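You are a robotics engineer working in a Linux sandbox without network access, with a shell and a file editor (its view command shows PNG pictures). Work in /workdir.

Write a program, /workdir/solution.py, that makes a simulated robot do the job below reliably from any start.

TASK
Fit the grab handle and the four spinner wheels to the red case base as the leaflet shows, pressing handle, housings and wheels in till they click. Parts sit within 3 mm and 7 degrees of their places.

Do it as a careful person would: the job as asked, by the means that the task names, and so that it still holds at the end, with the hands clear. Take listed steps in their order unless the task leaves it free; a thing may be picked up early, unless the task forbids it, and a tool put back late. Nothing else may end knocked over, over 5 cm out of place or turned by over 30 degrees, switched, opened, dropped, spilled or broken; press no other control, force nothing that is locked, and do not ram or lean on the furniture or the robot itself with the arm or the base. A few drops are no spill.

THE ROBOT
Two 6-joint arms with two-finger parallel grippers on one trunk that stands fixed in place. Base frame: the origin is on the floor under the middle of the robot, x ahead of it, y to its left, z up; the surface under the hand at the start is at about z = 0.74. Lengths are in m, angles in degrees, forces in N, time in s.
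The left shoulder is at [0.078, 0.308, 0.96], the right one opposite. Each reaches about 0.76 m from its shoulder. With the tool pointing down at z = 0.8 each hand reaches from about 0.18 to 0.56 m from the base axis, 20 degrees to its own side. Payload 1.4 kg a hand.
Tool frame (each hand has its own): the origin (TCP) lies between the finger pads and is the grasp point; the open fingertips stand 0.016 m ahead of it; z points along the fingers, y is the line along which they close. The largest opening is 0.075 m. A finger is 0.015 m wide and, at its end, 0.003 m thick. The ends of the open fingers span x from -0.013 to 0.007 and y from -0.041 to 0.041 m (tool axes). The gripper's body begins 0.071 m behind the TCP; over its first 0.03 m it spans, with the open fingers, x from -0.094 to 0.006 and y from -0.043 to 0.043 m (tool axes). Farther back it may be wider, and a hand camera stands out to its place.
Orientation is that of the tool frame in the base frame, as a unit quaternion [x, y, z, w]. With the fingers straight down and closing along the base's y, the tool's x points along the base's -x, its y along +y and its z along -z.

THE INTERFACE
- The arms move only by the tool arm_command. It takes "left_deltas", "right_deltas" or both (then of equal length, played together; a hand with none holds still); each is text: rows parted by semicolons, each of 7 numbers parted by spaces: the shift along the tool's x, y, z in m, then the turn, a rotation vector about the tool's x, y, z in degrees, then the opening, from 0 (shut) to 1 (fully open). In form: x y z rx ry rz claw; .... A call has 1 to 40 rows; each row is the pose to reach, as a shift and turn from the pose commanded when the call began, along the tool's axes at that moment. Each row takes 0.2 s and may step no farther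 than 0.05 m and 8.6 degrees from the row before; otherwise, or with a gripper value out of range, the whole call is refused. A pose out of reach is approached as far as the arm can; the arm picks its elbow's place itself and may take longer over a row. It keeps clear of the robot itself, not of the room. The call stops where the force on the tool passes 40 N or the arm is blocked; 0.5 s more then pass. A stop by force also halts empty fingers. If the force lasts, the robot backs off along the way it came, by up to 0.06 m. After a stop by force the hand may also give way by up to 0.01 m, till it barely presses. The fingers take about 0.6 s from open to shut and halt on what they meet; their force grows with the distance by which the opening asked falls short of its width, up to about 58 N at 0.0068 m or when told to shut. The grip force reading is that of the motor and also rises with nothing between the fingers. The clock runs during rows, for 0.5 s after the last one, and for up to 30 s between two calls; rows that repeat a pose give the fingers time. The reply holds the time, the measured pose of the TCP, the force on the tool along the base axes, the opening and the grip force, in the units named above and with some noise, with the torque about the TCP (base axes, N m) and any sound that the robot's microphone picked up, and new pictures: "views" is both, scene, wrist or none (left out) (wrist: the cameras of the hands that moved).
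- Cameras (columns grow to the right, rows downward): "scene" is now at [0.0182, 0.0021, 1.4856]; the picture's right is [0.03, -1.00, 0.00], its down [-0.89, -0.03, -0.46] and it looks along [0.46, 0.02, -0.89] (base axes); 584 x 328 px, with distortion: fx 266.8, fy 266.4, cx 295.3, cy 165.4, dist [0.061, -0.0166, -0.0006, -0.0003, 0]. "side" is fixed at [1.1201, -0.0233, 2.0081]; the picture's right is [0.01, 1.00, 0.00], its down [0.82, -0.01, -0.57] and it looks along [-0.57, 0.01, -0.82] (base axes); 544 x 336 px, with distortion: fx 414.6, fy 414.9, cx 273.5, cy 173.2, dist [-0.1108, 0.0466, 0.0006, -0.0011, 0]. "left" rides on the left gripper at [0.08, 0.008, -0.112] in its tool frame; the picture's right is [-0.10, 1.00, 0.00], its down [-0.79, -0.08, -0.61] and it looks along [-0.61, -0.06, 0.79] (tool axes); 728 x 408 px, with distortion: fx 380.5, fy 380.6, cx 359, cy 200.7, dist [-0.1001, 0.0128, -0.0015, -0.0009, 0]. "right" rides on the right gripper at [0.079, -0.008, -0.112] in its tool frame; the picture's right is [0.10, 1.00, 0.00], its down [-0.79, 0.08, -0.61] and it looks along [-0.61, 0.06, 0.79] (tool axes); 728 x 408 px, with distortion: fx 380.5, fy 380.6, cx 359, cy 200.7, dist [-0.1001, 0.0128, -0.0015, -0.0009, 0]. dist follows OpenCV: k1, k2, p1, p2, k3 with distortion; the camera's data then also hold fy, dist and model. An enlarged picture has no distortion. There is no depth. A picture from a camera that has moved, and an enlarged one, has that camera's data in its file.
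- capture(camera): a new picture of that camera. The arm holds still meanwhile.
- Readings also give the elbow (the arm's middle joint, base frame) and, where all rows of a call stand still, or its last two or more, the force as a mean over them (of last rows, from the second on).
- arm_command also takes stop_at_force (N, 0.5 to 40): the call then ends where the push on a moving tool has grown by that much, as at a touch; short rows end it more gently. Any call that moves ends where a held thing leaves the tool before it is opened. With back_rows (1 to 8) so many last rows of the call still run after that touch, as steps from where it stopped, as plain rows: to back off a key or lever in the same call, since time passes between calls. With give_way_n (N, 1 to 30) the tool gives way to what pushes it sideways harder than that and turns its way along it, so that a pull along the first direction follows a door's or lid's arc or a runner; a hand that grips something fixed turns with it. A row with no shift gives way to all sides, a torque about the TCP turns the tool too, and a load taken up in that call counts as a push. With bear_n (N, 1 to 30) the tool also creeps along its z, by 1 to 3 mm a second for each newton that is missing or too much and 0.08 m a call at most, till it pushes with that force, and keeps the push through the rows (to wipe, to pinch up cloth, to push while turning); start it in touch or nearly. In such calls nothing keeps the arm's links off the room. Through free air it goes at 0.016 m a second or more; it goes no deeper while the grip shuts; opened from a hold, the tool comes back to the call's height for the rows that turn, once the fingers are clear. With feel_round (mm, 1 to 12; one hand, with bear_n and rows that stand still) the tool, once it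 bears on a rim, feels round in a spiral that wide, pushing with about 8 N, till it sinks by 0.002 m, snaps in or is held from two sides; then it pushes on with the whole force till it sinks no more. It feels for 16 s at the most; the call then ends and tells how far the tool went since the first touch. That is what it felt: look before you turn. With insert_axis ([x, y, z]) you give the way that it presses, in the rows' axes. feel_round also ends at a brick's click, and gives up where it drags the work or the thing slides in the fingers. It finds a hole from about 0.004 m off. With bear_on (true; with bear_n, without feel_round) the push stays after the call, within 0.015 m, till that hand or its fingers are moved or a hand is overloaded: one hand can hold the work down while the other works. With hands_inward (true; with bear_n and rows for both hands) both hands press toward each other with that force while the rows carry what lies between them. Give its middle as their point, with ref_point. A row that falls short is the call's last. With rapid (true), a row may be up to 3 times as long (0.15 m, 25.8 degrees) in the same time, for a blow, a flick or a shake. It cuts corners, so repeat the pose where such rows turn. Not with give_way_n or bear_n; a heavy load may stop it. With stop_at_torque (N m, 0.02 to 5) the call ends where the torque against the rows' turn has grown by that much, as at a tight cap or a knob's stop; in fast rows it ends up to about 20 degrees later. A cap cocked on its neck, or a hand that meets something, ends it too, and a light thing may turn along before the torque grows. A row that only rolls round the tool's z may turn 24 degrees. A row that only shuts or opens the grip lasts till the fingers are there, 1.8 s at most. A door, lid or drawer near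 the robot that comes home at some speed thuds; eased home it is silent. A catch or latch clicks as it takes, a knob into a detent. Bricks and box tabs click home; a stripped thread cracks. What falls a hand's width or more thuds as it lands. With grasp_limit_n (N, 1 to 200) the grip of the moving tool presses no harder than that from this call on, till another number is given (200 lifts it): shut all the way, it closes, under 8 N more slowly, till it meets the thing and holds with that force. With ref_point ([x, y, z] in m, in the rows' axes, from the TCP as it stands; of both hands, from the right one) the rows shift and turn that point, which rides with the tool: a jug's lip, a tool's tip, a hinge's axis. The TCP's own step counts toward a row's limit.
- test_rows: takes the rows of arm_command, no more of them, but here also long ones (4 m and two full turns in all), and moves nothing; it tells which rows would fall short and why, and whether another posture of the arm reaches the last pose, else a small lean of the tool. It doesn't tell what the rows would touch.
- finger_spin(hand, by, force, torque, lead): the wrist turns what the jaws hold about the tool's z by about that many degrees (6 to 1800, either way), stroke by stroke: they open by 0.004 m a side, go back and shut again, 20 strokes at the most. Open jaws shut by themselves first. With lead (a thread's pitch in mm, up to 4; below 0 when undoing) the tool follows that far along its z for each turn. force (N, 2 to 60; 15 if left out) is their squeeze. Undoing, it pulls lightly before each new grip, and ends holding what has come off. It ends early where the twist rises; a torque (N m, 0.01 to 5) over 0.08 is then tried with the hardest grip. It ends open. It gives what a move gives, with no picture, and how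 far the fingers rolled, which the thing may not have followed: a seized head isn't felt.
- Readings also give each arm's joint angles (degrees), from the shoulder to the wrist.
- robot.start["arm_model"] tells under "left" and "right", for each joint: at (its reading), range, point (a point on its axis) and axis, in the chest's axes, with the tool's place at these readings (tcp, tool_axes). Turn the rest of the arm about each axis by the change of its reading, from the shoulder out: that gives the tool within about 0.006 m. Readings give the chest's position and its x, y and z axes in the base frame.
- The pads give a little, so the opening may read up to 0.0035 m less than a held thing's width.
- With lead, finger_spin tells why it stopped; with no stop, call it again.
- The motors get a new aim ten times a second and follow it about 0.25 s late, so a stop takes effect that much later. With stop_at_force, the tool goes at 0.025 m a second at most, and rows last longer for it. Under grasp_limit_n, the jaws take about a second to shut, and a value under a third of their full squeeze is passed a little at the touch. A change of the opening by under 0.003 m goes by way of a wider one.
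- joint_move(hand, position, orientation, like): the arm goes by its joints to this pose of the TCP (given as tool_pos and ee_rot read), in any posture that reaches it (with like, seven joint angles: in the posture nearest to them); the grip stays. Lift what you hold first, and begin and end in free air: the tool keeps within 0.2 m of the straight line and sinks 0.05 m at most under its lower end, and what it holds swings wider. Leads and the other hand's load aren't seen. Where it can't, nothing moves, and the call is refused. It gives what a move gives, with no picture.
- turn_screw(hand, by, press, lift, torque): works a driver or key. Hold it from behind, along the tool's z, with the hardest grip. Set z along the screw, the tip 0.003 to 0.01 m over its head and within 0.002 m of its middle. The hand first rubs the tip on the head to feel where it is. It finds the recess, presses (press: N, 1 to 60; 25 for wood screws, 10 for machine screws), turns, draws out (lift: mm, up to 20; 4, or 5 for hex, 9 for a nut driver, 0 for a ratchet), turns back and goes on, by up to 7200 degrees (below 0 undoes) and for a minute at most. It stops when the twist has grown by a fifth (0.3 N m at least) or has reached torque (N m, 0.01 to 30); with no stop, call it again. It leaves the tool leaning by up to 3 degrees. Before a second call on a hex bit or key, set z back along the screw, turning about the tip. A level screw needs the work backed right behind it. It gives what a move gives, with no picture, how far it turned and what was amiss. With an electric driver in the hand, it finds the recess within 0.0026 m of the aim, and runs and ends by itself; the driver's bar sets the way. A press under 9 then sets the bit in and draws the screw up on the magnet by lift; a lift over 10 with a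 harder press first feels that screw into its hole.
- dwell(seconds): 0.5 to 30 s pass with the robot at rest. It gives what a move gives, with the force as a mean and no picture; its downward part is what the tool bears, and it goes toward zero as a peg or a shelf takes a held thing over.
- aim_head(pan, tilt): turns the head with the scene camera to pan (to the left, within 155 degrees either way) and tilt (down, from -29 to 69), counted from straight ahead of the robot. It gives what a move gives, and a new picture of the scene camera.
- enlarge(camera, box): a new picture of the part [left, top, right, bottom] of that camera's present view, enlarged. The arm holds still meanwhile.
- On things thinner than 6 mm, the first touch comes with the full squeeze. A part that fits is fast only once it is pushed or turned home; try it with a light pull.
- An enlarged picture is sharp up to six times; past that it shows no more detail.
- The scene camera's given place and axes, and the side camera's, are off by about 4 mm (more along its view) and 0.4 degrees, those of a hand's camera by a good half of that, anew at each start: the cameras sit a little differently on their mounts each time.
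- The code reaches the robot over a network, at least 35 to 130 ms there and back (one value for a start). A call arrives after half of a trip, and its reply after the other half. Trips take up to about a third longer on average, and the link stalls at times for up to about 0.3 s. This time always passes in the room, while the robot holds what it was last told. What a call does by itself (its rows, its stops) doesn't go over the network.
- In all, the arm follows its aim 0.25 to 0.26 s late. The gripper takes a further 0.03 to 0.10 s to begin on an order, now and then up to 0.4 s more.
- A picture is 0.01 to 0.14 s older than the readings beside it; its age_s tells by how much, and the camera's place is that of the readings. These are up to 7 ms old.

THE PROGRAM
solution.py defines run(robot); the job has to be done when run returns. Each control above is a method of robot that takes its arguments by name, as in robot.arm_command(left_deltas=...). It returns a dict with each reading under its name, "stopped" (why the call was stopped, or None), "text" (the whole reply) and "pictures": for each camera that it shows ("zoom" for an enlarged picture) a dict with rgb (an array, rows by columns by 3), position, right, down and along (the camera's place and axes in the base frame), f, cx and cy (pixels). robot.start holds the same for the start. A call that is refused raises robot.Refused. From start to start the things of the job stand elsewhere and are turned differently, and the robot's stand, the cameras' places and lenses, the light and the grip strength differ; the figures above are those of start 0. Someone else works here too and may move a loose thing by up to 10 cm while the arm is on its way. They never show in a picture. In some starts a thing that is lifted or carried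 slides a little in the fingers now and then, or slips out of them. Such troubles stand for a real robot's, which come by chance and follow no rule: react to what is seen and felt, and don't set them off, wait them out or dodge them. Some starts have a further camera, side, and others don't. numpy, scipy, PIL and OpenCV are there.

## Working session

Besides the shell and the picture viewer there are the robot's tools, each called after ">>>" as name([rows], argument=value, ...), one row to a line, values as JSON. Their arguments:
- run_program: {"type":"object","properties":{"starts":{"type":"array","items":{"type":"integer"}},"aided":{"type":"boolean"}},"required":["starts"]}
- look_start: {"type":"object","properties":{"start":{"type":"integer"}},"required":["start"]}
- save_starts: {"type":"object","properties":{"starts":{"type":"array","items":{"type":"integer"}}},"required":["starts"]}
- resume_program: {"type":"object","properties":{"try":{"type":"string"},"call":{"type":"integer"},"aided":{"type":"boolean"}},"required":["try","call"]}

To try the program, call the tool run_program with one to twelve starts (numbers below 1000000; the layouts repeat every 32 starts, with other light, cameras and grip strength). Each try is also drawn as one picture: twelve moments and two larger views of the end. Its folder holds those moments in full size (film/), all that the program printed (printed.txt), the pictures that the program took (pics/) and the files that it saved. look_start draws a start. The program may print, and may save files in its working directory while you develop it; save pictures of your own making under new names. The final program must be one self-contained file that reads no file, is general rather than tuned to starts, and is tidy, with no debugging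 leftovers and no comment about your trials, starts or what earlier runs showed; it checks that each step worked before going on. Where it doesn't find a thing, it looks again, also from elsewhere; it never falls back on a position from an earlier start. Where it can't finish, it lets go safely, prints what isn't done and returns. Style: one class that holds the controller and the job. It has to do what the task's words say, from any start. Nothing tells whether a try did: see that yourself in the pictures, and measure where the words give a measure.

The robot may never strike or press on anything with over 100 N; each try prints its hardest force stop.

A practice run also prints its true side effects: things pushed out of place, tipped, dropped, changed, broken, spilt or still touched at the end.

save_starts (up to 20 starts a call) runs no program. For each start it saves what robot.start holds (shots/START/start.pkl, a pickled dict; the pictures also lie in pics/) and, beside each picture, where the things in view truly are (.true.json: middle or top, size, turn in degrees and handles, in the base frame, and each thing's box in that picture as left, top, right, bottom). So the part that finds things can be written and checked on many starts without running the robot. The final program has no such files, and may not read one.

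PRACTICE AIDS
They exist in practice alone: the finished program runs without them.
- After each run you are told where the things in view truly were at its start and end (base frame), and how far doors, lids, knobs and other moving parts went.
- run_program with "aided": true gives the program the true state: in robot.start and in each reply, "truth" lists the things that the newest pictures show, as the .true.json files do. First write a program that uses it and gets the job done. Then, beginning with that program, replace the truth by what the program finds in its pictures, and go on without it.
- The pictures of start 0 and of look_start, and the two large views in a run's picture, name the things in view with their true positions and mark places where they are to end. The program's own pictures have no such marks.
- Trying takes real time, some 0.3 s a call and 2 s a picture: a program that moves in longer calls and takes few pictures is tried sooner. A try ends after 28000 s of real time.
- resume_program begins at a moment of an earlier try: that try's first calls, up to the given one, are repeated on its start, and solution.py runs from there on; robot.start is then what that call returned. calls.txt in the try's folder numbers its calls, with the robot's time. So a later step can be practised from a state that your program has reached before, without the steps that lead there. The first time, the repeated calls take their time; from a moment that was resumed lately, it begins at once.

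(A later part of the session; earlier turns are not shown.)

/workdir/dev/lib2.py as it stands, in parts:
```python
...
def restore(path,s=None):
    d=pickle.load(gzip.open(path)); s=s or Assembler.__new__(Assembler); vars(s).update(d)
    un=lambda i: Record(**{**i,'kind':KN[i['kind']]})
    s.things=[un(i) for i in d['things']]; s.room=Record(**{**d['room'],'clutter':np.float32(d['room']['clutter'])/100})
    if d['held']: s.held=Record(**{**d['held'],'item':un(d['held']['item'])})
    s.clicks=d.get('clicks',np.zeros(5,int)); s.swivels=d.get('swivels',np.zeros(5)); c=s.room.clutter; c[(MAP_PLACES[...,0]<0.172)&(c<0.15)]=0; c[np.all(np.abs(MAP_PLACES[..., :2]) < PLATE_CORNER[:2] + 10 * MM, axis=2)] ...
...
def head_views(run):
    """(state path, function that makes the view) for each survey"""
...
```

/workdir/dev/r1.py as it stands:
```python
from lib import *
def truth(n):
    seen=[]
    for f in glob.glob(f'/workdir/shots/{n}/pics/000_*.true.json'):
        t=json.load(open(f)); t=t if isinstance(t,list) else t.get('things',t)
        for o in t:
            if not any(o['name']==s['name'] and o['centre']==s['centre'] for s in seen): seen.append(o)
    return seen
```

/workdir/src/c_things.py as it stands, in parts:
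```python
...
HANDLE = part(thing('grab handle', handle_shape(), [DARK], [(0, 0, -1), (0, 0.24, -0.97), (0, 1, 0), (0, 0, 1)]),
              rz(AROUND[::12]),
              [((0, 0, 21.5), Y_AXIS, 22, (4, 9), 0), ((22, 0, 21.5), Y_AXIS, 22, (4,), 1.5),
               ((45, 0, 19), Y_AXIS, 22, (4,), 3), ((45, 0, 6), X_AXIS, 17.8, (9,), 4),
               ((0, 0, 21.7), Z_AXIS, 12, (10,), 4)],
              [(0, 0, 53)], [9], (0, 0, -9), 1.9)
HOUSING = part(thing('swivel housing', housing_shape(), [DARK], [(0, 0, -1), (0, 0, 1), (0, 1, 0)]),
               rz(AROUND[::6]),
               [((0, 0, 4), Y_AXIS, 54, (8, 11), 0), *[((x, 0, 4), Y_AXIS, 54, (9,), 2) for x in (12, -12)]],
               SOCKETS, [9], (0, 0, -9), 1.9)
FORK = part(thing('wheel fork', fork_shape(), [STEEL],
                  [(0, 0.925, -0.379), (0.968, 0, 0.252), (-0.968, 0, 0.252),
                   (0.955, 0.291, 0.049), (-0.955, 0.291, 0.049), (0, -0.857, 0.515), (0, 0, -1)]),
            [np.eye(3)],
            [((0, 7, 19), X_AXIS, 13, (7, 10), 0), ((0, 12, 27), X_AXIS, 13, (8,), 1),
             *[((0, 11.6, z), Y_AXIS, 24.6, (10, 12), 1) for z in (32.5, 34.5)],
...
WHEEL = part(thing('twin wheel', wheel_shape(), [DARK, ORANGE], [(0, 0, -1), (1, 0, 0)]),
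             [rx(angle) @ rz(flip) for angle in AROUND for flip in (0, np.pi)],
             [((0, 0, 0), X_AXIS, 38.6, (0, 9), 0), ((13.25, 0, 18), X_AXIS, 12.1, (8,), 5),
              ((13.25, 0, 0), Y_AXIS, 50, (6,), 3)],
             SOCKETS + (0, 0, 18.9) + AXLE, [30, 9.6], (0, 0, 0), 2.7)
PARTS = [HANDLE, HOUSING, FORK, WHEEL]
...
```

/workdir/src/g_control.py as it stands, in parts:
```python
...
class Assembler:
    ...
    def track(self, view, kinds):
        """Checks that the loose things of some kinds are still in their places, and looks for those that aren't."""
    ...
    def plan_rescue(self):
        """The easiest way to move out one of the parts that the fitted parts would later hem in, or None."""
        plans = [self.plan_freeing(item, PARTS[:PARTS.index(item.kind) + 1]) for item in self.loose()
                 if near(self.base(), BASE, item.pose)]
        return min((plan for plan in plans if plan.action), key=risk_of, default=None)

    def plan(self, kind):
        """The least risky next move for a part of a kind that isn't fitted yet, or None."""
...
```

>>> run_program(starts=[0,7,17,27])

```text
start 0: the program ran to its end; ended at 557 s after 371 calls; force stops 0; side effects: none; picture: runs/040_start0/film.png
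truly, at the start (base frame, m): red case base middle [0.413, -0.001, 0.767], turned -90.0 degrees; wheel fork middle [0.38, 0.225, 0.754], turned -165.0 degrees; wheel fork middle [0.471, 0.289, 0.76], turned -106.0 degrees; wheel fork middle [0.588, 0.02, 0.753], turned 26.0 degrees; wheel fork middle [0.55, 0.096, 0.754], turned 37.0 degrees; swivel housing middle [0.516, 0.408, 0.754], turned 0.0 degrees; twin wheel middle [0.243, -0.069, 0.765], turned -99.0 degrees; swivel housing middle [0.265, 0.329, 0.754], turned -168.0 degrees; twin wheel middle [0.327, -0.32, 0.765], turned 123.0 degrees; swivel housing middle [0.261, 0.003, 0.754], turned -72.0 degrees; twin wheel middle [0.462, -0.424, 0.765], turned -108.0 degrees; swivel housing middle [0.267, 0.177, 0.754], turned -164.0 degrees; twin wheel middle [0.597, -0.403, 0.765], turned -158.0 degrees; grab handle middle [0.286, -0.278, 0.758], turned 88.0 degrees; wheel stand middle [0.473, -0.277, 0.745], turned -84.0 degrees; fork stand middle [0.498, 0.272, 0.752], turned -107.0 degrees
truly, at the end (base frame, m): red case base middle [0.413, -0.001, 0.767], turned -90.0 degrees; wheel fork middle [0.336, 0.297, 0.754], turned -170.0 degrees; wheel fork middle [0.471, 0.289, 0.76], turned -106.0 degrees; wheel fork middle [0.406, 0.405, 0.753], turned 100.0 degrees; wheel fork middle [0.302, 0.426, 0.753], turned -35.0 degrees; swivel housing middle [0.516, 0.408, 0.754], turned 0.0 degrees; twin wheel middle [0.243, -0.069, 0.765], turned -99.0 degrees; swivel housing middle [0.265, 0.329, 0.754], turned -168.0 degrees; twin wheel middle [0.327, -0.32, 0.765], turned 123.0 degrees; swivel housing middle [0.261, 0.003, 0.754], turned -72.0 degrees; twin wheel middle [0.462, -0.424, 0.765], turned -108.0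 degrees; swivel housing middle [0.267, 0.177, 0.754], turned -164.0 degrees; twin wheel middle [0.597, -0.403, 0.765], turned -158.0 degrees; grab handle middle [0.286, -0.278, 0.758], turned 88.0 degrees
Not fitted: 1 x grab handle, 4 x swivel housing, 4 x wheel fork, 4 x twin wheel

start 7: the program ran to its end; ended at 610 s after 376 calls; force stops 0; side effects: none; picture: runs/040_start7/film.png
truly, at the start (base frame, m): red case base middle [0.405, 0.03, 0.767], turned -90.0 degrees; wheel fork middle [0.549, 0.125, 0.754], turned 93.0 degrees; wheel fork middle [0.577, 0.217, 0.753], turned -134.0 degrees; wheel fork middle [0.228, 0.134, 0.754], turned 92.0 degrees; wheel fork middle [0.497, 0.335, 0.759], turned -122.0 degrees; swivel housing middle [0.284, 0.262, 0.754], turned -49.0 degrees; twin wheel middle [0.338, -0.266, 0.765], turned 53.0 degrees; swivel housing middle [0.26, 0.35, 0.754], turned -95.0 degrees; twin wheel middle [0.565, -0.013, 0.765], turned 154.0 degrees; swivel housing middle [0.366, 0.415, 0.754], turned -113.0 degrees; twin wheel middle [0.455, -0.407, 0.765], turned -23.0 degrees; swivel housing middle [0.379, 0.3, 0.754], turned -151.0 degrees; twin wheel middle [0.29, -0.255, 0.765], turned 150.0 degrees; grab handle middle [0.675, -0.265, 0.758], turned 76.0 degrees; wheel stand middle [0.482, -0.241, 0.745], turned -92.0 degrees; fork stand middle [0.504, 0.318, 0.752], turned -91.0 degrees
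truly, at the end (base frame, m): red case base middle [0.405, 0.03, 0.767], turned -90.0 degrees; wheel fork middle [0.277, 0.449, 0.754], turned 106.0 degrees; wheel fork middle [0.577, 0.217, 0.753], turned -134.0 degrees; wheel fork middle [0.228, 0.134, 0.754], turned 92.0 degrees; wheel fork middle [0.497, 0.335, 0.759], turned -122.0 degrees; swivel housing middle [0.284, 0.262, 0.754], turned -49.0 degrees; twin wheel middle [0.338, -0.266, 0.765], turned 53.0 degrees; swivel housing middle [0.26, 0.35, 0.754], turned -95.0 degrees; twin wheel middle [0.565, -0.013, 0.765], turned 154.0 degrees; swivel housing middle [0.366, 0.415, 0.754], turned -113.0 degrees; twin wheel middle [0.455, -0.407, 0.765], turned -23.0 degrees; swivel housing middle [0.379, 0.3, 0.754], turned -151.0 degrees; twin wheel middle [0.29, -0.255, 0.765], turned 150.0 degrees; grab handle middle [0.675, -0.265, 0.758], turned 76.0 degrees
Not fitted: 1 x grab handle, 4 x swivel housing, 4 x wheel fork, 4 x twin wheel

start 17: the program ran to its end; ended at 575 s after 383 calls; force stops 0; side effects: none; picture: runs/040_start17/film.png
truly, at the start (base frame, m): red case base middle [0.455, 0.08, 0.767], turned -90.0 degrees; wheel fork middle [0.457, 0.529, 0.754], turned -22.0 degrees; wheel fork middle [0.668, 0.463, 0.753], turned 4.0 degrees; wheel fork middle [0.63, 0.221, 0.754], turned -83.0 degrees; wheel fork middle [0.338, 0.272, 0.754], turned -95.0 degrees; swivel housing middle [0.306, 0.138, 0.754], turned 100.0 degrees; twin wheel middle [0.531, -0.095, 0.765], turned 2.0 degrees; swivel housing middle [0.329, 0.489, 0.754], turned -49.0 degrees; twin wheel middle [0.69, -0.252, 0.765], turned 147.0 degrees; swivel housing middle [0.372, 0.342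, 0.754], turned 21.0 degrees; twin wheel middle [0.311, 0.011, 0.765], turned 124.0 degrees; swivel housing middle [0.531, 0.518, 0.754], turned -89.0 degrees; twin wheel middle [0.571, -0.313, 0.765], turned -168.0 degrees; grab handle middle [0.35, -0.175, 0.758], turned -6.0 degrees; wheel stand middle [0.523, -0.193, 0.745], turned -92.0 degrees; fork stand middle [0.55, 0.355, 0.752], turned -90.0 degrees
truly, at the end (base frame, m): red case base middle [0.455, 0.08, 0.767], turned -90.0 degrees; wheel fork middle [0.341, -0.264, 0.754], turned -20.0 degrees; wheel fork middle [0.668, 0.463, 0.753], turned 4.0 degrees; wheel fork middle [0.549, 0.359, 0.759], turned -10.0 degrees; wheel fork middle [0.305, 0.402, 0.754], turned -97.0 degrees; swivel housing middle [0.306, 0.138, 0.754], turned 100.0 degrees; twin wheel middle [0.531, -0.095, 0.765], turned 2.0 degrees; swivel housing middle [0.329, 0.489, 0.754], turned -49.0 degrees; twin wheel middle [0.69, -0.252, 0.765], turned 147.0 degrees; swivel housing middle [0.372, 0.342, 0.754], turned 21.0 degrees; twin wheel middle [0.311, 0.011, 0.765], turned 124.0 degrees; swivel housing middle [0.531, 0.518, 0.754], turned -89.0 degrees; twin wheel middle [0.571, -0.313, 0.765], turned -168.0 degrees; grab handle middle [0.35, -0.175, 0.758], turned -6.0 degrees
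Not fitted: 1 x grab handle, 4 x swivel housing, 4 x wheel fork, 4 x twin wheel

start 27: the program ran to its end; ended at 563 s after 385 calls; force stops 0; side effects: none; picture: runs/040_start27/film.png
truly, at the start (base frame, m): red case base middle [0.397, 0.123, 0.767], turned -87.0 degrees; wheel fork middle [0.553, 0.499, 0.754], turned -150.0 degrees; wheel fork middle [0.365, 0.51, 0.754], turned -44.0 degrees; wheel fork middle [0.586, 0.44, 0.755], turned 148.0 degrees; wheel fork middle [0.349, 0.332, 0.754], turned 81.0 degrees; swivel housing middle [0.304, 0.382, 0.754], turned -12.0 degrees; twin wheel middle [0.524, -0.205, 0.772], turned 97.0 degrees; swivel housing middle [0.305, 0.56, 0.754], turned 5.0 degrees; twin wheel middle [0.505, -0.313, 0.765], turned -45.0 degrees; swivel housing middle [0.629, 0.436, 0.754], turned 55.0 degrees; twin wheel middle [0.546, 0.191, 0.765], turned -30.0 degrees; swivel housing middle [0.247, 0.293, 0.754], turned -172.0 degrees; twin wheel middle [0.312, -0.316, 0.765], turned 114.0 degrees; grab handle middle [0.323, -0.131, 0.758], turned -25.0 degrees; wheel stand middle [0.485, -0.141, 0.745], turned -94.0 degrees; fork stand middle [0.5, 0.405, 0.752], turned -90.0 degrees
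truly, at the end (base frame, m): red case base middle [0.397, 0.123, 0.767], turned -87.0 degrees; wheel fork middle [0.255, 0.464, 0.754], turned -149.0 degrees; wheel fork middle [0.355, 0.465, 0.754], turned -46.0 degrees; wheel fork middle [0.283, -0.2, 0.755], turned 148.0 degrees; wheel fork middle [0.377, 0.335, 0.754], turned 81.0 degrees; swivel housing middle [0.304, 0.382, 0.754], turned -12.0 degrees; twin wheel middle [0.524, -0.205, 0.772], turned 97.0 degrees; swivel housing middle [0.305, 0.56, 0.754], turned 5.0 degrees; twin wheel middle [0.505, -0.313, 0.765], turned -45.0 degrees; swivel housing middle [0.632, 0.436, 0.754], turned 57.0 degrees; twin wheel middle [0.546, 0.191, 0.765], turned -30.0 degrees; swivel housing middle [0.247, 0.293, 0.754], turned -172.0 degrees; twin wheel middle [0.312, -0.316, 0.765], turned 114.0 degrees; grab handle middle [0.323, -0.131, 0.758], turned -25.0 degrees
Not fitted: 1 x grab handle, 4 x swivel housing, 4 x wheel fork, 4 x twin wheel
```

```bash
cd /workdir; grep -h "RESULT" runs/040_start*/log.txt; grep -h "opening 0.0" runs/040_start0/log.txt
```

```text
RESULT w29.2 depth 14.5 force 200 held
RESULT w29.2 depth 14.5 force 15 held
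RESULT w29.2 depth 15.5 force 200 held
RESULT w29.2 depth 15.5 force 15 held
RESULT w29.2 depth 16.5 force 200 LOST at lift: the left arm stopped: stopped in row 6 (left hand): the held thing left the tool; the comm
RESULT   flew ['51']
RESULT w29.2 depth 16.5 force 15 LOST at lift: the left arm stopped: stopped in row 6 (left hand): the held thing left the tool; the comm
RESULT   flew ['19']
RESULT w24.6 depth 15.5 force 200 held
RESULT w24.6 depth 15.5 force 15 held
RESULT w24.6 depth 16.5 force 200 held
RESULT w24.6 depth 16.5 force 15 held
RESULT w29.2 depth 16.5 force 200 held
RESULT w29.2 depth 16.5 force 15 LOST at shake: the left arm stopped: stopped in row 12 (left hand): the held thing left the tool; the com
RESULT   flew ['25']
RESULT w29.2 depth 14.5 force 200 held
RESULT w24.6 depth 15.5 force 15 held
RESULT w29.2 depth 14.5 force 200 held
RESULT w29.2 depth 14.5 force 200 LOST at down: the left arm stopped: stopped in row 10 (left hand): the held thing left the tool; the com
RESULT   flew ['166']
RESULT w29.2 depth 14.5 force 15 held
RESULT w29.2 depth 15.5 force 200 held
RESULT w29.2 depth 15.5 force 15 held
RESULT w29.2 depth 16.5 force 200 held
RESULT w29.2 depth 16.5 force 15 held
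RESULT w29.2 depth 14.5 force 200 held
RESULT w29.2 depth 14.5 force 15 held
RESULT w29.2 depth 15.5 force 200 held
RESULT w29.2 depth 15.5 force 15 held
RESULT w29.2 depth 16.5 force 200 held
RESULT w29.2 depth 16.5 force 15 held
RESULT w29.2 depth 14.5 force 200 held
RESULT w29.2 depth 14.5 force 15 held
RESULT w29.2 depth 14.5 force 200 held
RESULT w29.2 depth 14.5 force 15 held
RESULT w29.2 depth 15.5 force 200 held
RESULT w29.2 depth 15.5 force 15 held
RESULT w29.2 depth 16.5 force 200 held
RESULT w29.2 depth 16.5 force 15 held
RESULT w29.2 depth 14.5 force 200 held
RESULT w29.2 depth 14.5 force 15 held
RESULT w29.2 depth 15.5 force 200 held
RESULT w29.2 depth 15.5 force 15 held
RESULT w29.2 depth 16.5 force 200 held
RESULT w29.2 depth 16.5 force 15 held
RESULT w29.2 depth 14.5 force 200 held
RESULT w29.2 depth 14.5 force 15 held
RESULT w29.2 depth 14.5 force 200 held
RESULT w29.2 depth 14.5 force 15 held
RESULT w29.2 depth 15.5 force 200 held
RESULT w29.2 depth 15.5 force 15 held
RESULT w29.2 depth 16.5 force 200 held
RESULT w29.2 depth 16.5 force 15 held
RESULT w29.2 depth 14.5 force 200 held
RESULT w29.2 depth 14.5 force 15 held
RESULT w29.2 depth 15.5 force 200 held
RESULT w29.2 depth 15.5 force 15 held
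RESULT w29.2 depth 16.5 force 200 held
RESULT w29.2 depth 16.5 force 15 held
RESULT w29.2 depth 14.5 force 200 held
RESULT w29.2 depth 14.5 force 15 held
   opening 0.0 -> 28.5 call 39 58.0
   opening 0.0 -> 29.1 call 66 13.7
   opening 0.0 -> 28.5 call 90 57.8
   opening 0.0 -> 28.8 call 114 14.7
   opening 0.0 -> 28.5 call 139 58.3
   opening 0.0 -> 29.0 call 160 13.4
   opening 0.0 -> 20.2 call 180 57.8
   opening 0.0 -> 20.8 call 206 14.0
   opening 0.0 -> 20.5 call 232 58.2
   opening 0.0 -> 21.2 call 258 15.1
   opening 0.0 -> 28.7 call 286 57.8
   opening 0.0 -> 28.4 call 311 14.9
   opening 0.0 -> 28.5 call 334 57.8
   opening 0.0 -> 22.3 call 359 15.5
```

```bash
cd /workdir; python3 dev/brief.py 039 0 7 9 12 17 27; cat src/e_finding.py
```

```text
039_start0 | har r0 w22 >15 !!46 test drop | hal sk-1,0,26 (0.37,-0.02) r52 w17 >tab44 !!71 test drop | hal sk11,-4,-6 (0.45,0.19) r69 !!85 no room to grip the grab handle | hal sk10,-3,-20 (0.45,0.19) r60 w17 !!102 can't get at the grab handle | hal sk11,0,13 (0.45,0.19) r59 w17 !!120 can't get at the grab handle | hal (0.45,0.19) r59 !!134 no room to grip the grab handle | hal (0.45,0.19) r65 w17 >tab45 | hal (0.42,0.44) r22 w12 >tab77 | hal r1 w22 >29 ok | hol r3 w54 >16 ok | hor r3 w54 >14 !!299 test drop | hol r5 w54 >0 ok | hol r5 w54 >45 !!358 test drop | hol r6 w54 >29 ok | hol (0.27,-0.06) r18 w54 >tab45 | hol r7 w54 >45 ok | fol r8 w13 >hou45 !!495 test drop | fol (0.47,0.29) r9 w13 >60 ok | fol r6 w13 >tab23 | fol r2 w13 >44 !!580 test drop | fol (0.41,0.22) r8 w13 >hou59 | for sk99 r0 w13 ok | fol (0.58,0.02) r25 w10 >tab20 | fol (0.56,0.39) r17 w10 >tab37 | fol r4 w13 >45 ok | fol sk77 (0.46,-0.02) r17 !!744 can't get behind the wheel fork | fol sk77 (0.46,-0.02) r13 | for (0.47,-0.05) r19 w10 >tab22 |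 fol (0.28,0.02) r8 w24 >60 ok | whr r0 w38 >14 !!846 test drop | whr r3 w38 >45 ok | whl r2 w38 >12 ok | whr r1 w38 >14 ok | whr r1 w38 >28 ok END clock 1865 real 3798 cpu 460 

039_start7 | Rfol (0.24,0.13) r9 w29 >tab7 | har sk-35 (0.68,-0.27) r19 w22 >45 !!69 test drop | hal (0.55,-0.08) r36 w12 >tab29 !!93 test drop | hal (0.58,-0.01) r34 w12 >tab78 | hal r0 !!134 the grab handle isn't where it was | hal r2 w22 >44 ok | hol r1 w54 >0 ok | hol r4 w54 >31 !!245 test drop | hol r4 w54 >30 !!270 test drop | hol r4 w54 >29 ok | hol r1 w54 >15 ok | hol (0.52,0.02) r35 !!358 the swivel housing isn't where it was | hol sk-12,6,-12 (0.52,0.02) r36 !!374 the swivel housing isn't where it was | hol r4 w54 >15 ok | fol r4 w13 >hou31 | fol r0 w13 >14 ok | fol r7 w13 >tab12 {HEARD thud call 500} !!500 test drop | fol r6 w13 >tab22 | fol r2 w13 >45 {HEARD thud call 551} !!551 test drop | fol (0.41,-0.06) r17 w10 >tab15 | fol (0.27,0.44) r9 w24 >61 ok | fol (0.51,0.33) r18 w10 >tab29 | for r8 w24 >61 ok | fol (0.57,0.20) r24 w10 >tab32 | fol (0.37,0.38) r15 w24 >hou77 !!742 the left arm stopped: out of reach {AUDIT lost [] gained [] [ 0. 0. 0. 59.7 0. ]} | for r0 w13 >1 ok | whl r5 w50 >15 ok | whr r1 w38 >12 ok | whr r0 w38 >1 ok | whr (0.60,0.06) r8 w38 >28 {HEARD thud call 914} !!914 test drop | whl r5 w50 >45 ok END clock 1798 real 3854 cpu 486 

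039_start9 | hal r2 w22 >30 !!45 test drop | hal (0.43,0.11) r27 w12 >tab76 !!70 test drop | har (0.44,-0.05) r35 w17 >tab45 | hal sk-35 (0.34,-0.03) r55 w17 >tab45 | hal sk-20 (0.32,0.33) r56 w17 >tab45 | hal (0.31,0.31) r24 w12 >tab76 | har r4 w22 >tab0 | hal r1 w22 >1 ok | hol r4 !!260 the swivel housing isn't where it was | hol r4 w54 >30 !!283 test drop | hol r5 w54 >30 !!306 test drop | hol r6 w54 >1 ok | hol r6 w54 >0 ok | hol r7 w54 >46 ok | hol r7 w54 >15 ok | fol r5 w13 >30 ok | fol (0.49,0.30) r9 w13 >45 {HEARD thud, thud call 508} !!508 test drop | fol (0.42,0.52) r10 w13 >hou61 | fol sk99 r3 w24 ok | fol (0.63,0.39) r16 w24 !!582 can't get at the wheel fork | fol (0.63,0.39) r21 w24 >hou61 | for r1 w13 >29 ok | fol sk77 (0.66,0.16) r16 | fol (0.57,0.29) r19 w10 >tab14 | for (0.35,-0.02) r11 w24 >hou61 {HEARD thud call 729} !!729 test drop | fol (0.37,0.18) r22 w10 >tab44 | fol (0.42,0.37) r10 w24 >hou59 | fol r0 w13 >0 ok | whr r2 w38 >31 ok | whl r5 w38 >1 {HEARD thud call 899} !!899 test drop | whr (0.69,-0.20) r11 w50 >47 ok | whr (0.29,-0.27) r12 w50 >tab45 | whl r4 w50 >34 ok | whr (0.73,-0.12) r13 w50 >tab45 | whl r1 w38 >15 ok END clock 1896 real 3760 cpu 387 

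039_start12 | Rwhr r4 w38 >tab1 | Rfol r6 w29 >tab32 | har r2 w22 >29 !!95 test drop | har sk10,4,29 (0.42,-0.11) r52 w17 >tab33 !!119 test drop | har sk2,4,-27 (0.43,-0.14) r50 w17 >tab42 | har (0.34,-0.10) r38 w17 >tab45 | har (0.34,-0.10) r20 w12 >tab77 | hal r0 w22 >0 ok | hol r2 w54 >0 !!268 test drop | hol r3 w54 >15 !!292 test drop | hol r3 w54 >15 ok | hol r3 w54 >15 ok | hol r7 w54 >45 ok | hol (0.55,0.32) r13 w54 >tab29 | hol r5 !!444 the swivel housing isn't where it was | hol (0.34,0.35) r18 w54 >tab0 | hor (0.31,0.21) r14 w54 >tab46 | hol r5 w54 >45 ok | fol r5 w13 >60 {HEARD thud call 558} !!558 test drop | fol r6 w13 >hou30 | fol r0 w13 >16 {HEARD thud call 618} !!618 test drop | fol r5 w13 >tab8 | fol r2 w13 >45 ok | fol (0.68,0.27) r15 w29 >tab47 | fol r2 w13 >45 ok | fol (0.54,0.35) r20 w10 >tab21 | fol (0.41,0.39) r11 w24 >hou59 | fol sk99 r0 w13 ok | fol sk77 (0.62,0.12) r12 | fol sk77 (0.65,0.27) r12 | fol (0.65,0.26) r23 w10 >tab46 | fol (0.42,0.40) r12 w24 >hou60 | fol r0 w13 >14 ok | whr r1 w38 >40 !!971 test drop | whr r3 w38 >12 ok | whr r4 w38 >31 ok | whr (0.72,-0.24) r12 w12 >tab1 | whl r2 w38 >45 ok | whr (0.64,-0.07) r9 w12 >tab13 | whl r0 w38 >2 ok END clock 2152 real 4134 cpu 451 

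039_start17 | hal r3 w22 >29 !!44 test drop | har (0.42,0.04) r26 w12 >tab77 !!70 test drop | har (0.34,-0.17) r23 w12 >tab76 | har r2 w22 >30 ok | hol r2 w54 >30 !!162 test drop | hol r2 w54 >0 ok | hol r4 w54 >29 ok | hol r2 w54 >1 !!263 test drop | hol r2 w54 >1 ok | hol (0.39,0.27) r25 w54 >tab43 !!319 the swivel housing slid in the fingers >tab43 | hor (0.36,-0.22) r15 w54 >tab44 !!356 the swivel housing slid in the fingers >tab33 !!369 the swivel housing slid in the fingers >tab33 | hor (0.42,-0.33) r12 !!399 the swivel housing isn't where it was | hor r3 w54 >14 ok | fol r3 w13 >46 !!463 test drop | fol (0.45,0.52) r11 w13 >75 {HEARD thud call 488} !!488 test drop | fol (0.62,0.22) r11 w29 >tab27 | fol r2 w13 >46 ok | fol (0.47,0.27) r9 w13 >tab23 | fol r4 w13 >46 ok | fol (0.63,0.29) r15 w29 >tab15 | fol r4 w13 >45 ok | fol (0.66,0.47) r30 w10 >tab33 | for (0.33,-0.12) r19 w10 >tab37 | fol r6 w13 >hou47 | fol r2 w13 >15 ok | whl r1 w38 >14 ok | whr r5 w50 >45 {HEARD pop call 886} | whr sk99 r2 w38 ok | whr r0 w38 >17 {HEARD thud call 933} !!933 test drop | whr r6 w38 >46 ok | whr r6 w50 >45 {HEARD pop call 1028} | whl sk99 r1 w38 ok END clock 1854 real 3693 cpu 338 

039_start27 | hal r1 w22 !!39 can't get at the grab handle | hal r5 w22 >29 !!64 test drop | har (0.37,0.07) r24 w12 >tab78 !!88 test drop | hal r0 w22 >1 ok | hol r2 w54 >15 !!157 test drop | hol r2 w54 >15 !!183 test drop | hol r3 w54 >1 !!208 the base isn't where it was >0 ok | hol (0.29,0.27) r14 w54 >tab31 | hor r7 w54 >45 ok | fol (0.58,0.42) r10 w10 >tab42 | hol r7 w54 >45 ok | hor sk-20 (0.50,-0.32) r30 !!396 the swivel housing isn't where it was !!418 no swivel housing is in sight and within reach !!438 no swivel housing is in sight and within reach | hol sk-20 (0.50,0.19) r21 !!456 no room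 to grip the swivel housing | hol (0.50,0.19) r14 !!472 the swivel housing isn't where it was | hol r6 w54 >15 ok | fol r5 w13 >hou45 | fol r1 w13 >29 !!564 test drop | fol r8 w13 >hou60 !!588 test drop | fol (0.56,0.50) r8 w29 >tab16 | fol r2 w13 >44 ok | fol (0.45,0.31) r17 w10 >tab2 | fol (0.38,0.44) r9 w24 >60 ok | fol (0.28,0.39) r26 w10 >tab48 | for (0.34,-0.20) r17 w24 >hou60 | fol sk99 r0 w13 ok | for (0.61,-0.04) r27 w10 >tab48 | for (0.61,-0.36) r12 w24 >tab44 | for (0.42,-0.30) r12 w24 >tab44 | for (0.40,-0.39) r17 !!884 no free way for the right arm | for (0.40,-0.38) r21 w10 >tab1 | for (0.42,-0.30) r12 w24 >tab45 | for (0.42,-0.30) r12 w24 >tab45 | for (0.42,-0.30) r12 w24 >tab45 | for (0.42,-0.30) r12 w24 >tab44 | for (0.42,-0.30) r13 w24 >tab45 | for (0.42,-0.30) r12 w24 >tab45 | for (0.42,-0.30) r12 w24 >tab44 | for (0.42,-0.30) r12 w24 >tab45 | for (0.42,-0.30) r12 w24 >tab44 | for (0.42,-0.30) r12 w24 >tab45 | for (0.42,-0.30) r12 w24 >tab44 | for (0.42,-0.30) r13 w24 >tab45 | for (0.42,-0.30) r12 w24 >hou60 | fol sk99 r2 w24 {HEARD pop call 1271} ok | whr r3 w38 >17 !!1300 test drop | whl r1 w38 >17 ok | whr r3 w38 >45 ok | whr r2 w38 >44 ok | whr r7 w50 >41 ok END clock 2588 real 4663 cpu 586 

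# ---------------------------------------------------------------- finding things in a picture

SURVEY_FOCUS = 850.0
SURE = 0.36
MOUNTING_PLATE = loft([oblong(z, 300, 850, 0, 5) for z in (820, 880)], DARK)
PLATE_CORNER = MOUNTING_PLATE.hulls[0].max(axis=0)


def tiles_of(picture, field):
    """Boxes to enlarge that cover a field of view (left, top, right, bottom, over the focal length)."""
    size, centre = np.array(np.shape(picture['rgb'])[1::-1]), np.array([picture['cx'], picture['cy']])
    span = size * picture['f'] / SURVEY_FOCUS
    low = np.maximum(centre + picture['f'] * field[:2], 0)
    high = np.minimum(centre + picture['f'] * field[2:], size) - span
    return [np.rint([u, v, u + span[0], v + span[1]]).astype(int).tolist()
            for u, v in product(np.linspace(low[0], high[0], 3), (low[1], high[1]))]


def joined(tiles, field):
    """One picture of a field of view from pictures of its parts."""
    f = SURVEY_FOCUS
    centre, size = -f * field[:2], np.int32(f * (field[2:] - field[:2]))
    total, weight = np.zeros((size[1], size[0], 3), np.float32), np.zeros((size[1], size[0]), np.float32)
    for tile in tiles:
        rgb, k = np.float32(tile['rgb']), f / tile['f']
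        M = np.c_[k * np.eye(2), centre - k * np.array([tile['cx'], tile['cy']])]
        fade = cv2.distanceTransform(np.pad(np.ones(np.subtract(rgb.shape[:2], 2), np.uint8), 1), cv2.DIST_L1, 3)
        rgb, fade = cv2.warpAffine(rgb, M, size), cv2.warpAffine(fade, M, size)
        both = (fade > 1) & (weight > 1)
        gain = np.median(total[both, 1] / weight[both] / (rgb[both, 1] + 1e-3)) if both.any() else 1.0
        total += gain * rgb * fade[..., None]
        weight += fade
    rgb = np.uint8(np.clip(total / np.maximum(weight, 1e-3)[..., None] + 0.5, 0, 255))
    return {**tiles[0], 'rgb': rgb, 'f': f, 'fy': f, 'cx': centre[0], 'cy': centre[1]}


def colour_shares(rgb):
    """How well each pixel matches each colour, judged against the green of the table around it."""
    r, g, b = cv2.split(np.log(cv2.GaussianBlur(rgb.astype(np.float32), (0, 0), 0.7) + 8))
    redness, blueness = r - g, b - g
    lit = g > np.percentile(g[::4, ::4], 90) - 0.6
    table = lit & (redness < np.percentile(redness[lit][::7], 8) + 0.05)
    redness -= np.median(redness[table][::7])
    blueness -= np.median(blueness[table][::7])
    usual = np.median(g[table][::7])
    near = cv2.GaussianBlur(cv2.resize(np.float32(np.dstack([table * (g - usual), table])), None, fx=0.1, fy=0.1,
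                                       interpolation=cv2.INTER_AREA), (0, 0), 4)
    light = g - usual - cv2.resize(near[..., 0] / (near[..., 1] + 0.02), g.shape[::-1])
    warm, yellow = ramp(redness, 0.35, 0.55), ramp(blueness, -0.05, -0.25)
    dark = ramp(light, -0.55, -0.8) * (1 - warm)
    grey = ramp(redness, 0.04, 0.085) * (1 - warm - dark)
    cream = grey * ramp(blueness, 0.03, -0.02)
    steel = grey - cream + 0.7 * dark * ramp(light, -1.4, -1.1) * ramp(redness, 0.04, 0.1)
    return cv2.merge([dark, steel, warm * (1 - yellow), warm * yellow, cream, 1 - warm - dark - grey, np.ones_like(g)])


def opened(mask, size):
    disc = cv2.getStructuringElement(cv2.MORPH_ELLIPSE, (size, size))
    return cv2.morphologyEx(np.uint8(mask), cv2.MORPH_OPEN, disc) > 0


def widened(mask, size):
    return cv2.dilate(np.uint8(mask), np.ones((size, size), np.uint8)) > 0


def pixels_of(view, points):
    return project(view, apply(inv(view.pose), points))


def ground(view, pixels, z):
    """Where the sight through pixels meets a level."""
    ray = sight(view, pixels) @ view.pose[:3, :3].T
    return view.pose[:3, 3] + ray * (z - view.pose[2, 3]) / np.minimum(ray[..., 2:], -0.05)


def filled(outlines, size, corner=(0, 0)):
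    """A mask of the convex hulls of some sets of pixels."""
    mask = np.zeros(size[::-1], np.uint8)
    for pixels in outlines:
        hull = cv2.convexHull(np.int32(np.rint(np.clip(pixels - corner, -9e3, 9e3) * 16)))
        cv2.fillConvexPoly(mask, hull, 1, shift=4)
    return mask > 0


def silhouette(view, shape, T=np.eye(4)):
    return filled([project(view, apply(inv(view.pose) @ T, hull)) for hull in shape.hulls], view.size)


def blobs(mask, least):
    """The pixels of each patch of at least that area, the largest first."""
    _, labels, stats, _ = cv2.connectedComponentsWithStats(np.uint8(mask))
    for k in np.argsort(-stats[1:, 4]) + 1:
        x, y, w, h, area = stats[k]
        if area >= least:
            yield np.argwhere(labels[y:y + h, x:x + w] == k)[:, ::-1] + (x, y)


def prepare_search(view, foreground):
    """Adds what a search needs to a view: its colours, the table's extent, and what hides things from it.

    In view.taken are the pixels that can't be a thing yet to be found, in view.veiled those that may hide one.
    """
    view.colours = colour_shares(view.rgb)
    view.shown = view.colours[..., GREEN] > 0.5
    patches = [p for p in blobs(opened(view.shown, 7), 3000) if abs(ground(view, p.mean(axis=0), TABLE_Z)[1]) < 0.65]
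    view.table = filled([np.vstack(patches)[::3]] if patches else [], view.size)
    view.taken = widened(foreground | silhouette(view, MOUNTING_PLATE), 9)
    view.veiled, view.blocks = view.taken.copy(), []
    view.screens = [*view.screens, apply(inv(view.pose), MOUNTING_PLATE.faces)]


def account_for(view, kind, T):
    """Marks a thing as known in a view."""
    mask = widened(silhouette(view, kind.shape, T), 5)
    if kind in STANDS:
        view.taken |= mask & (view.colours[..., CREAM] > 0.5)
    else:
        view.taken |= mask & (view.colours[..., RED] > 0.5) if kind is BASE else mask
        view.veiled |= mask
    if kind is BASE or kind is LEAFLET:
        view.screens = [*view.screens, apply(inv(view.pose) @ T, kind.shape.faces)]
    view.shown |= mask
    view.blocks += [T] * (kind is BASE)


def own_colour(colours, kind):
    return np.minimum(colours[..., kind.colours].sum(axis=-1), 1)


def likely_poses(view, kind, merit, blob, level):
    """The rest poses on a level whose silhouettes gather the most merit about a patch, with their scores.

    The best for each way of resting come first; the spare ones are only worth trying if none of the others is sure.
    """
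    height = level + apply(kind.rests[0, 0], kind.middle)[2]
    spot = ground(view, blob.mean(axis=0), height)
    rests = shifted(kind.rests.reshape(-1, 4, 4), (*spot[:2], level))
    outlines = [project(view, apply(inv(view.pose) @ rests, hull)) for hull in kind.shape.hulls]
    corners = np.hstack(outlines).reshape(-1, 2)
    low, high = np.int32(corners.min(axis=0) - 4), np.int32(corners.max(axis=0) + 5)
    play = np.int32(np.ptp(blob, axis=0) / 2 + (high - low) / 6)
    k = 1 / np.ceil((high - low).max() / 110)
    shrink = partial(cv2.resize, dsize=None, fx=k, fy=k, interpolation=cv2.INTER_AREA)
    area, found = shrink(cv2.warpAffine(merit, np.c_[np.eye(2), play - low] * 1.0, high - low + 2 * play)), []
    for i, T in enumerate(rests):
        inside = filled([outline[i] for outline in outlines], high - low, low)
        stamp = shrink(np.float32(1.5 * inside - 0.5 * widened(inside, 7)))
        _, score, _, place = cv2.minMaxLoc(cv2.matchTemplate(area, stamp, cv2.TM_CCORR))
        shift = ground(view, blob.mean(axis=0) + np.divide(place, k) - play, height) - spot
        found.append(Record(kind=kind, score=score / k ** 2, pose=shifted(T, shift)))
    share = max(2, 2.5 * min(len(blob) / inside.sum(), 2.0) ** 2)
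    scores = np.reshape([guess.score for guess in found], kind.rests.shape[:2])
    ranks = np.argsort(np.argsort(-scores)).ravel()
    order = [i for i in np.lexsort((-scores.ravel(), ranks > 0)) if ranks[i] < share + 4]
    count = int(len(kind.rests) * (share + 1)) - 1
    return [Record(**vars(found[i]), spare=place >= count) for place, i in enumerate(order[:count + 10])]


def resting_spread(kind, T):
    if kind in PARTS:
        return level_spread(T, 3 * MM, 3 * MM, 5 * DEG, 6 * DEG)
    return level_spread(T, 9 * MM, 2 * MM, 0.5 * DEG, 4 * DEG)


def examine(view, kind, T):
    """Fits a thing near a pose. Its quality, from 0 to 1, tells how well edges and colour bear it out."""
    found = fit_shape(view, kind.shape, inv(view.pose) @ T, resting_spread(kind, T), view.screens)
    T = view.pose @ found.pose
    inside = silhouette(view, kind.shape, T)
    own, veiled = own_colour(view.colours[inside], kind) * ~view.taken[inside], view.veiled[inside]
    match = own.sum() / max(np.where(veiled, own, 1).sum(), 0.4 * len(own), 1)
    match *= kind is LEAFLET or view.table[inside].sum() > 0.7 * len(own)
    for base in view.blocks * (kind in PARTS):
        sunk = np.all(np.abs(apply(inv(base) @ T, kind.points[::20])) < (0.146, 0.091, 0.036), axis=1)
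        match *= sunk.mean() < 0.2
    return Record(kind=kind, pose=T, quality=found.support * ramp(match, 0.2, 0.72),
                  in_sight=np.mean(~veiled) if len(own) else 0.0)


def quality_of(fit):
    return fit.quality


def tumbled(view, fit):
    """Seeks a better fit for a part that may lean on something, by tipping it this way and that.

    With so many tries, only a sure fit counts.
    """
    chance, middle, best = np.random.default_rng(0), pose(p=fit.kind.middle), fit
    for angle in np.tile([25, 25, 70], 50) * DEG:
        if best.quality < 1.2 * SURE:
            T = best.pose @ middle @ pose(turn(angle * chance.normal(size=3))) @ inv(middle)
            best = max(best, examine(view, fit.kind, T), key=quality_of)
    return best if best.quality > SURE else fit


def set_down(view, kind, T, level):
    """The pose that looks the same from a view and touches the level."""
    ray = apply(T, kind.middle) - view.pose[:3, 3]
    return shifted(T, ray * (level - apply(T, np.vstack(kind.shape.hulls))[:, 2].min()) / ray[2])


def search(view, wanted, level_at, least=0.25):
    """Finds things on the table in a view; wanted holds one entry for each, all of much the same colour."""
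    wanted, found, region = list(wanted), [], view.table.copy()
    scale = view.K[0, 0] / norm(ground(view, view.size / 2, TABLE_Z) - view.pose[:3, 3])
    while wanted:
        kinds = {kind.name: kind for kind in wanted}.values()
        own = np.max([own_colour(view.colours, kind) for kind in kinds], axis=0) * ~view.taken
        merit, fits = np.float32(own - (1 - own) * np.where(view.veiled, 0.1, 1)), []
        for blob in blobs(opened((own > 0.75) & region, 5), 0.03 * (min(kind.size for kind in kinds) * scale) ** 2):
            level = level_at(view, blob.mean(axis=0))
            guesses = sorted((guess for kind in kinds for guess in likely_poses(view, kind, merit, blob, level)),
                             key=lambda guess: (guess.spare, -guess.score))
            best, bar = Record(quality=0), 0.75 * max(guess.score for guess in guesses)
            for guess in guesses:
                if guess.score >= bar and not (guess.spare and best.quality > SURE):
                    best = max(best, examine(view, guess.kind, guess.pose), key=quality_of)
            if 0.7 * least < best.quality < SURE and best.kind in PARTS:
                best = tumbled(view, best)
            if best.quality > least:
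                best.pose = set_down(view, best.kind, best.pose, level)
                fits.append(best)
            else:
                region[blob[:, 1], blob[:, 0]] = False
        count = len(found)
        for fit in sorted(fits, key=quality_of, reverse=True):
            if fit.kind in wanted and view.taken[silhouette(view, fit.kind.shape, fit.pose)].mean() < 0.65:
                wanted.remove(fit.kind)
                found.append(fit)
                account_for(view, fit.kind, fit.pose)
        if len(found) == count:
            break
    return found


def label_vote(view, base):
    """Above 0 where a view shows the label on the base's -y wall or none on its +y wall; below 0 for the reverse."""
    vote, (x, z) = 0.0, np.array(list(product(range(-110, 111, 4), (17, 20.5, 24)))).T
    for side in (1, -1):
        spots = apply(base, np.c_[x, np.full(len(x), -95 * side), z] * MM)
        facing = unit(view.pose[:3, 3] - spots.mean(axis=0)) @ base[:3, 1] * -side
        pixels = np.rint(pixels_of(view, spots)).astype(int)
        shown = np.all((pixels >= 0) & (pixels < view.size), axis=1)
        shown &= ~hidden(apply(inv(view.pose), spots), view.screens[0])
        label, wall = (view.rgb[pixels[use, 1], pixels[use, 0], 1]
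                       for use in (shown & (np.abs(x) < 50), shown & (np.abs(x) > 62)))
        if facing > 0.15 and min(len(label), len(wall)) > 20:
            contrast = np.percentile(label, 70) / max(np.percentile(wall, 70), 1)
            vote += side * facing * np.mean(shown) * (2 * ramp(contrast, 1.1, 1.6) - 1)
    return vote
```

```bash
cd /workdir/dev; cat > q13.py <<'X'
import resource,time
rss=lambda tag: print(tag,resource.getrusage(0).ru_maxrss//1024,'MB %.1fs'%time.process_time())
from lib2 import *
rss('import')
p,make=head_views('/workdir/runs/039_start20')[1]; s=restore(p); rss('restore')
v=make(); rss('view')
s.things=[i for i in s.things if i.kind not in PARTS]
for kinds in ([HANDLE, HOUSING, WHEEL], [FORK]): s.track(v,kinds)
rss('find')
s.plan_rescue(); rss('rescue')
s=restore('/workdir/runs/039_start6/state0654.pk'); s.plan(FORK); rss('hard plan')
X
python3 q13.py
```

```text
import 109 MB 1.2s
restore 186 MB 1.5s
view 292 MB 2.0s
find 292 MB 22.4s
rescue 503 MB 42.0s
hard plan 619 MB 121.9s
```

```bash
cd /workdir; grep -n -A14 "PLAN skew 0 wheel fork right (0.42" runs/039_start27/log.txt | cut -c1-170 | sed -n 1,48p; grep -n -B3 -A12 "no free way" runs/039_start27/log.txt | cut -c1-170
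```

```text
706:PLAN skew 0 wheel fork right (0.421 -0.298 0.755) up 103 risk 11.9 tilt 43 cpu 0.4
707- look w183 call 859 right [ 25  17 133  13 -41  69]
708-   part 0.56 n209 [-1.5 -4.8 -2.3 -0.6 -2.4  1.4]
709-   grip w24.6 open 38.6 tilt 45 [12.3 11.6 40. ]
710- look w184 call 861 right [ 26  24 134   6 -44  70]
711-   part 0.55 n206 [-0.1  0.1  0.3  0.3  0.5 -0. ]
712-   trim 2.7 in 0
713-   trim 2.6 in 2
714-   opening 0.0 -> 21.1 call 865
715- look w185 call 868 right [ 22  18 132  11 -42  65]
716-   held 0.33 n123 [-0.2  2.1  0.3 -0.5  1.2 -0.3] | 0.57 n136 [-2.2  2.5 -1.2  3.8  1.8 -2.1]
717-STATION (0.402 -0.389 0.756) table relay onward 50.0 tilt 44 call 868
718- look w186 call 870 right [-32   9 151 -10  35 -49]
719-   held 0.52 n140 [-0.2  0.1  0.2  0.2  0.4  0.2]
720-   trim 2.2 in 1
--
794:PLAN skew 0 wheel fork right (0.420 -0.301 0.755) up 103 risk 12.5 tilt 43 cpu 5.7
795- look w209 call 992 right [ 25  16 136   9 -41  64]
796-   part 0.56 n208 [-1.4 -4.9 -1.  -0.3 -1.5  0.6]
797-   grip w24.6 open 38.6 tilt 45 [12.2 11.6 40. ]
798- look w210 call 994 right [ 26  22 139  -1 -43  65]
799-   part 0.56 n197 [-0.8  0.3 -0.5 -0.   0.3  0.2]
800-   trim 1.5 in 0
801-   trim 1.1 in 2
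802-   opening 0.0 -> 20.6 call 998
803- look w211 call 1001 right [ 21  16 136   6 -41  60]
804-   held 0.41 n151 [ 1.6  1.3 -1.6  4.7  1.4  3. ] | 0.56 n134 [ 0.2  1.4 -0.3  2.1 -0.3 -0. ]
805-STATION (0.419 -0.305 0.757) table relay onward 50.0 tilt 44 call 1001
806- look w212 call 1003 right [ 24  25 124  25 -44  82]
807-   held 0.54 n135 [ 0.1 -0.2  0.8 -0.6  0.4 -0. ]
808-   trim 0.4 in 0
--
811:PLAN skew 0 wheel fork right (0.421 -0.300 0.756) up 105 risk 13.4 tilt 45 cpu 6.0
812- look w214 call 1018 right [ 27  21 128  20 -45  76]
813-   part 0.56 n208 [-1.7 -3.  -1.1 -0.1  0.1 -0.6]
814-   grip w24.6 open 38.6 tilt 45 [12.3 11.6 40. ]
815- look w215 call 1020 right [ 26  26 132  11 -44  75]
816-   part 0.56 n206 [-0.   0.2 -0.   0.1  0.  -0. ]
817-   trim 1.5 in 0
818-   trim 1.8 in 2
819-   opening 0.0 -> 21.0 call 1024
820- look w216 call 1027 right [ 23  20 130  15 -44  71]
821-   held 0.34 n164 [-0.4  2.1 -1.5  3.2  1.8  0.7] | 0.55 n139 [-0.1  0.3  0.   0.4 -0.2 -0.8]
822-STATION (0.420 -0.304 0.756) table relay onward 50.0 tilt 45 call 1027
823- look w217 call 1029 right [ 24  21 131  14 -44  72]
824-   held 0.56 n143 [ 0.4  0.5  0.6  0.6 -0.1  0.2]
825-   trim 0.9 in 1
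--
721-   opening 40.6 -> 41.0 call 875
722-SURVEY s187 call 884 clock 1663 real 3432 cpu 422 (+1.6) missing [] ba0.52 le0.78 st0.67 st0.59 wh0.46 wh0.48 wh0.43 wh0.45 fo0.39
723-PLAN skew 0 wheel fork right (0.403 -0.385 0.755) up 101 risk 17.2 tilt 41 cpu 5.3
724:SETBACK call 884 RuntimeError: no free way for the right arm 
725-SURVEY s188 call 890 clock 1663 real 3458 cpu 429 (+1.3) missing [] ba0.52 le0.78 st0.67 st0.60 wh0.46 wh0.47 wh0.44 wh0.45 fo0.39
726-PLAN skew 0 wheel fork right (0.403 -0.384 0.755) up 100 risk 21.2 tilt 6 cpu 7.3
727- look w189 call 892 right [ -5  36  92  55  -2 -40]
728-   part 0.52 n148 [-1.7 -3.2  5.4  2.1 -2.5 -3.7]
729-   grip w10.0 open 24.0 tilt 6 [  9.7   0.  -14.6]
730- look w190 call 894 right [ -9  39  97  47   2 -45]
731-   part 0.50 n240 [ 0.1  1.1 -0.8  0.8 -0.4  5.4]
732-   trim 0.7 in 0
733-   trim 0.7 in 0
734-   opening 0.0 -> 8.5 call 896
735- look w191 call 899 right [ -7  33 101  45  -2 -43]
736-   held 0.49 n245 [0.4 1.  0.5 0.3 0.1 0.6]
```

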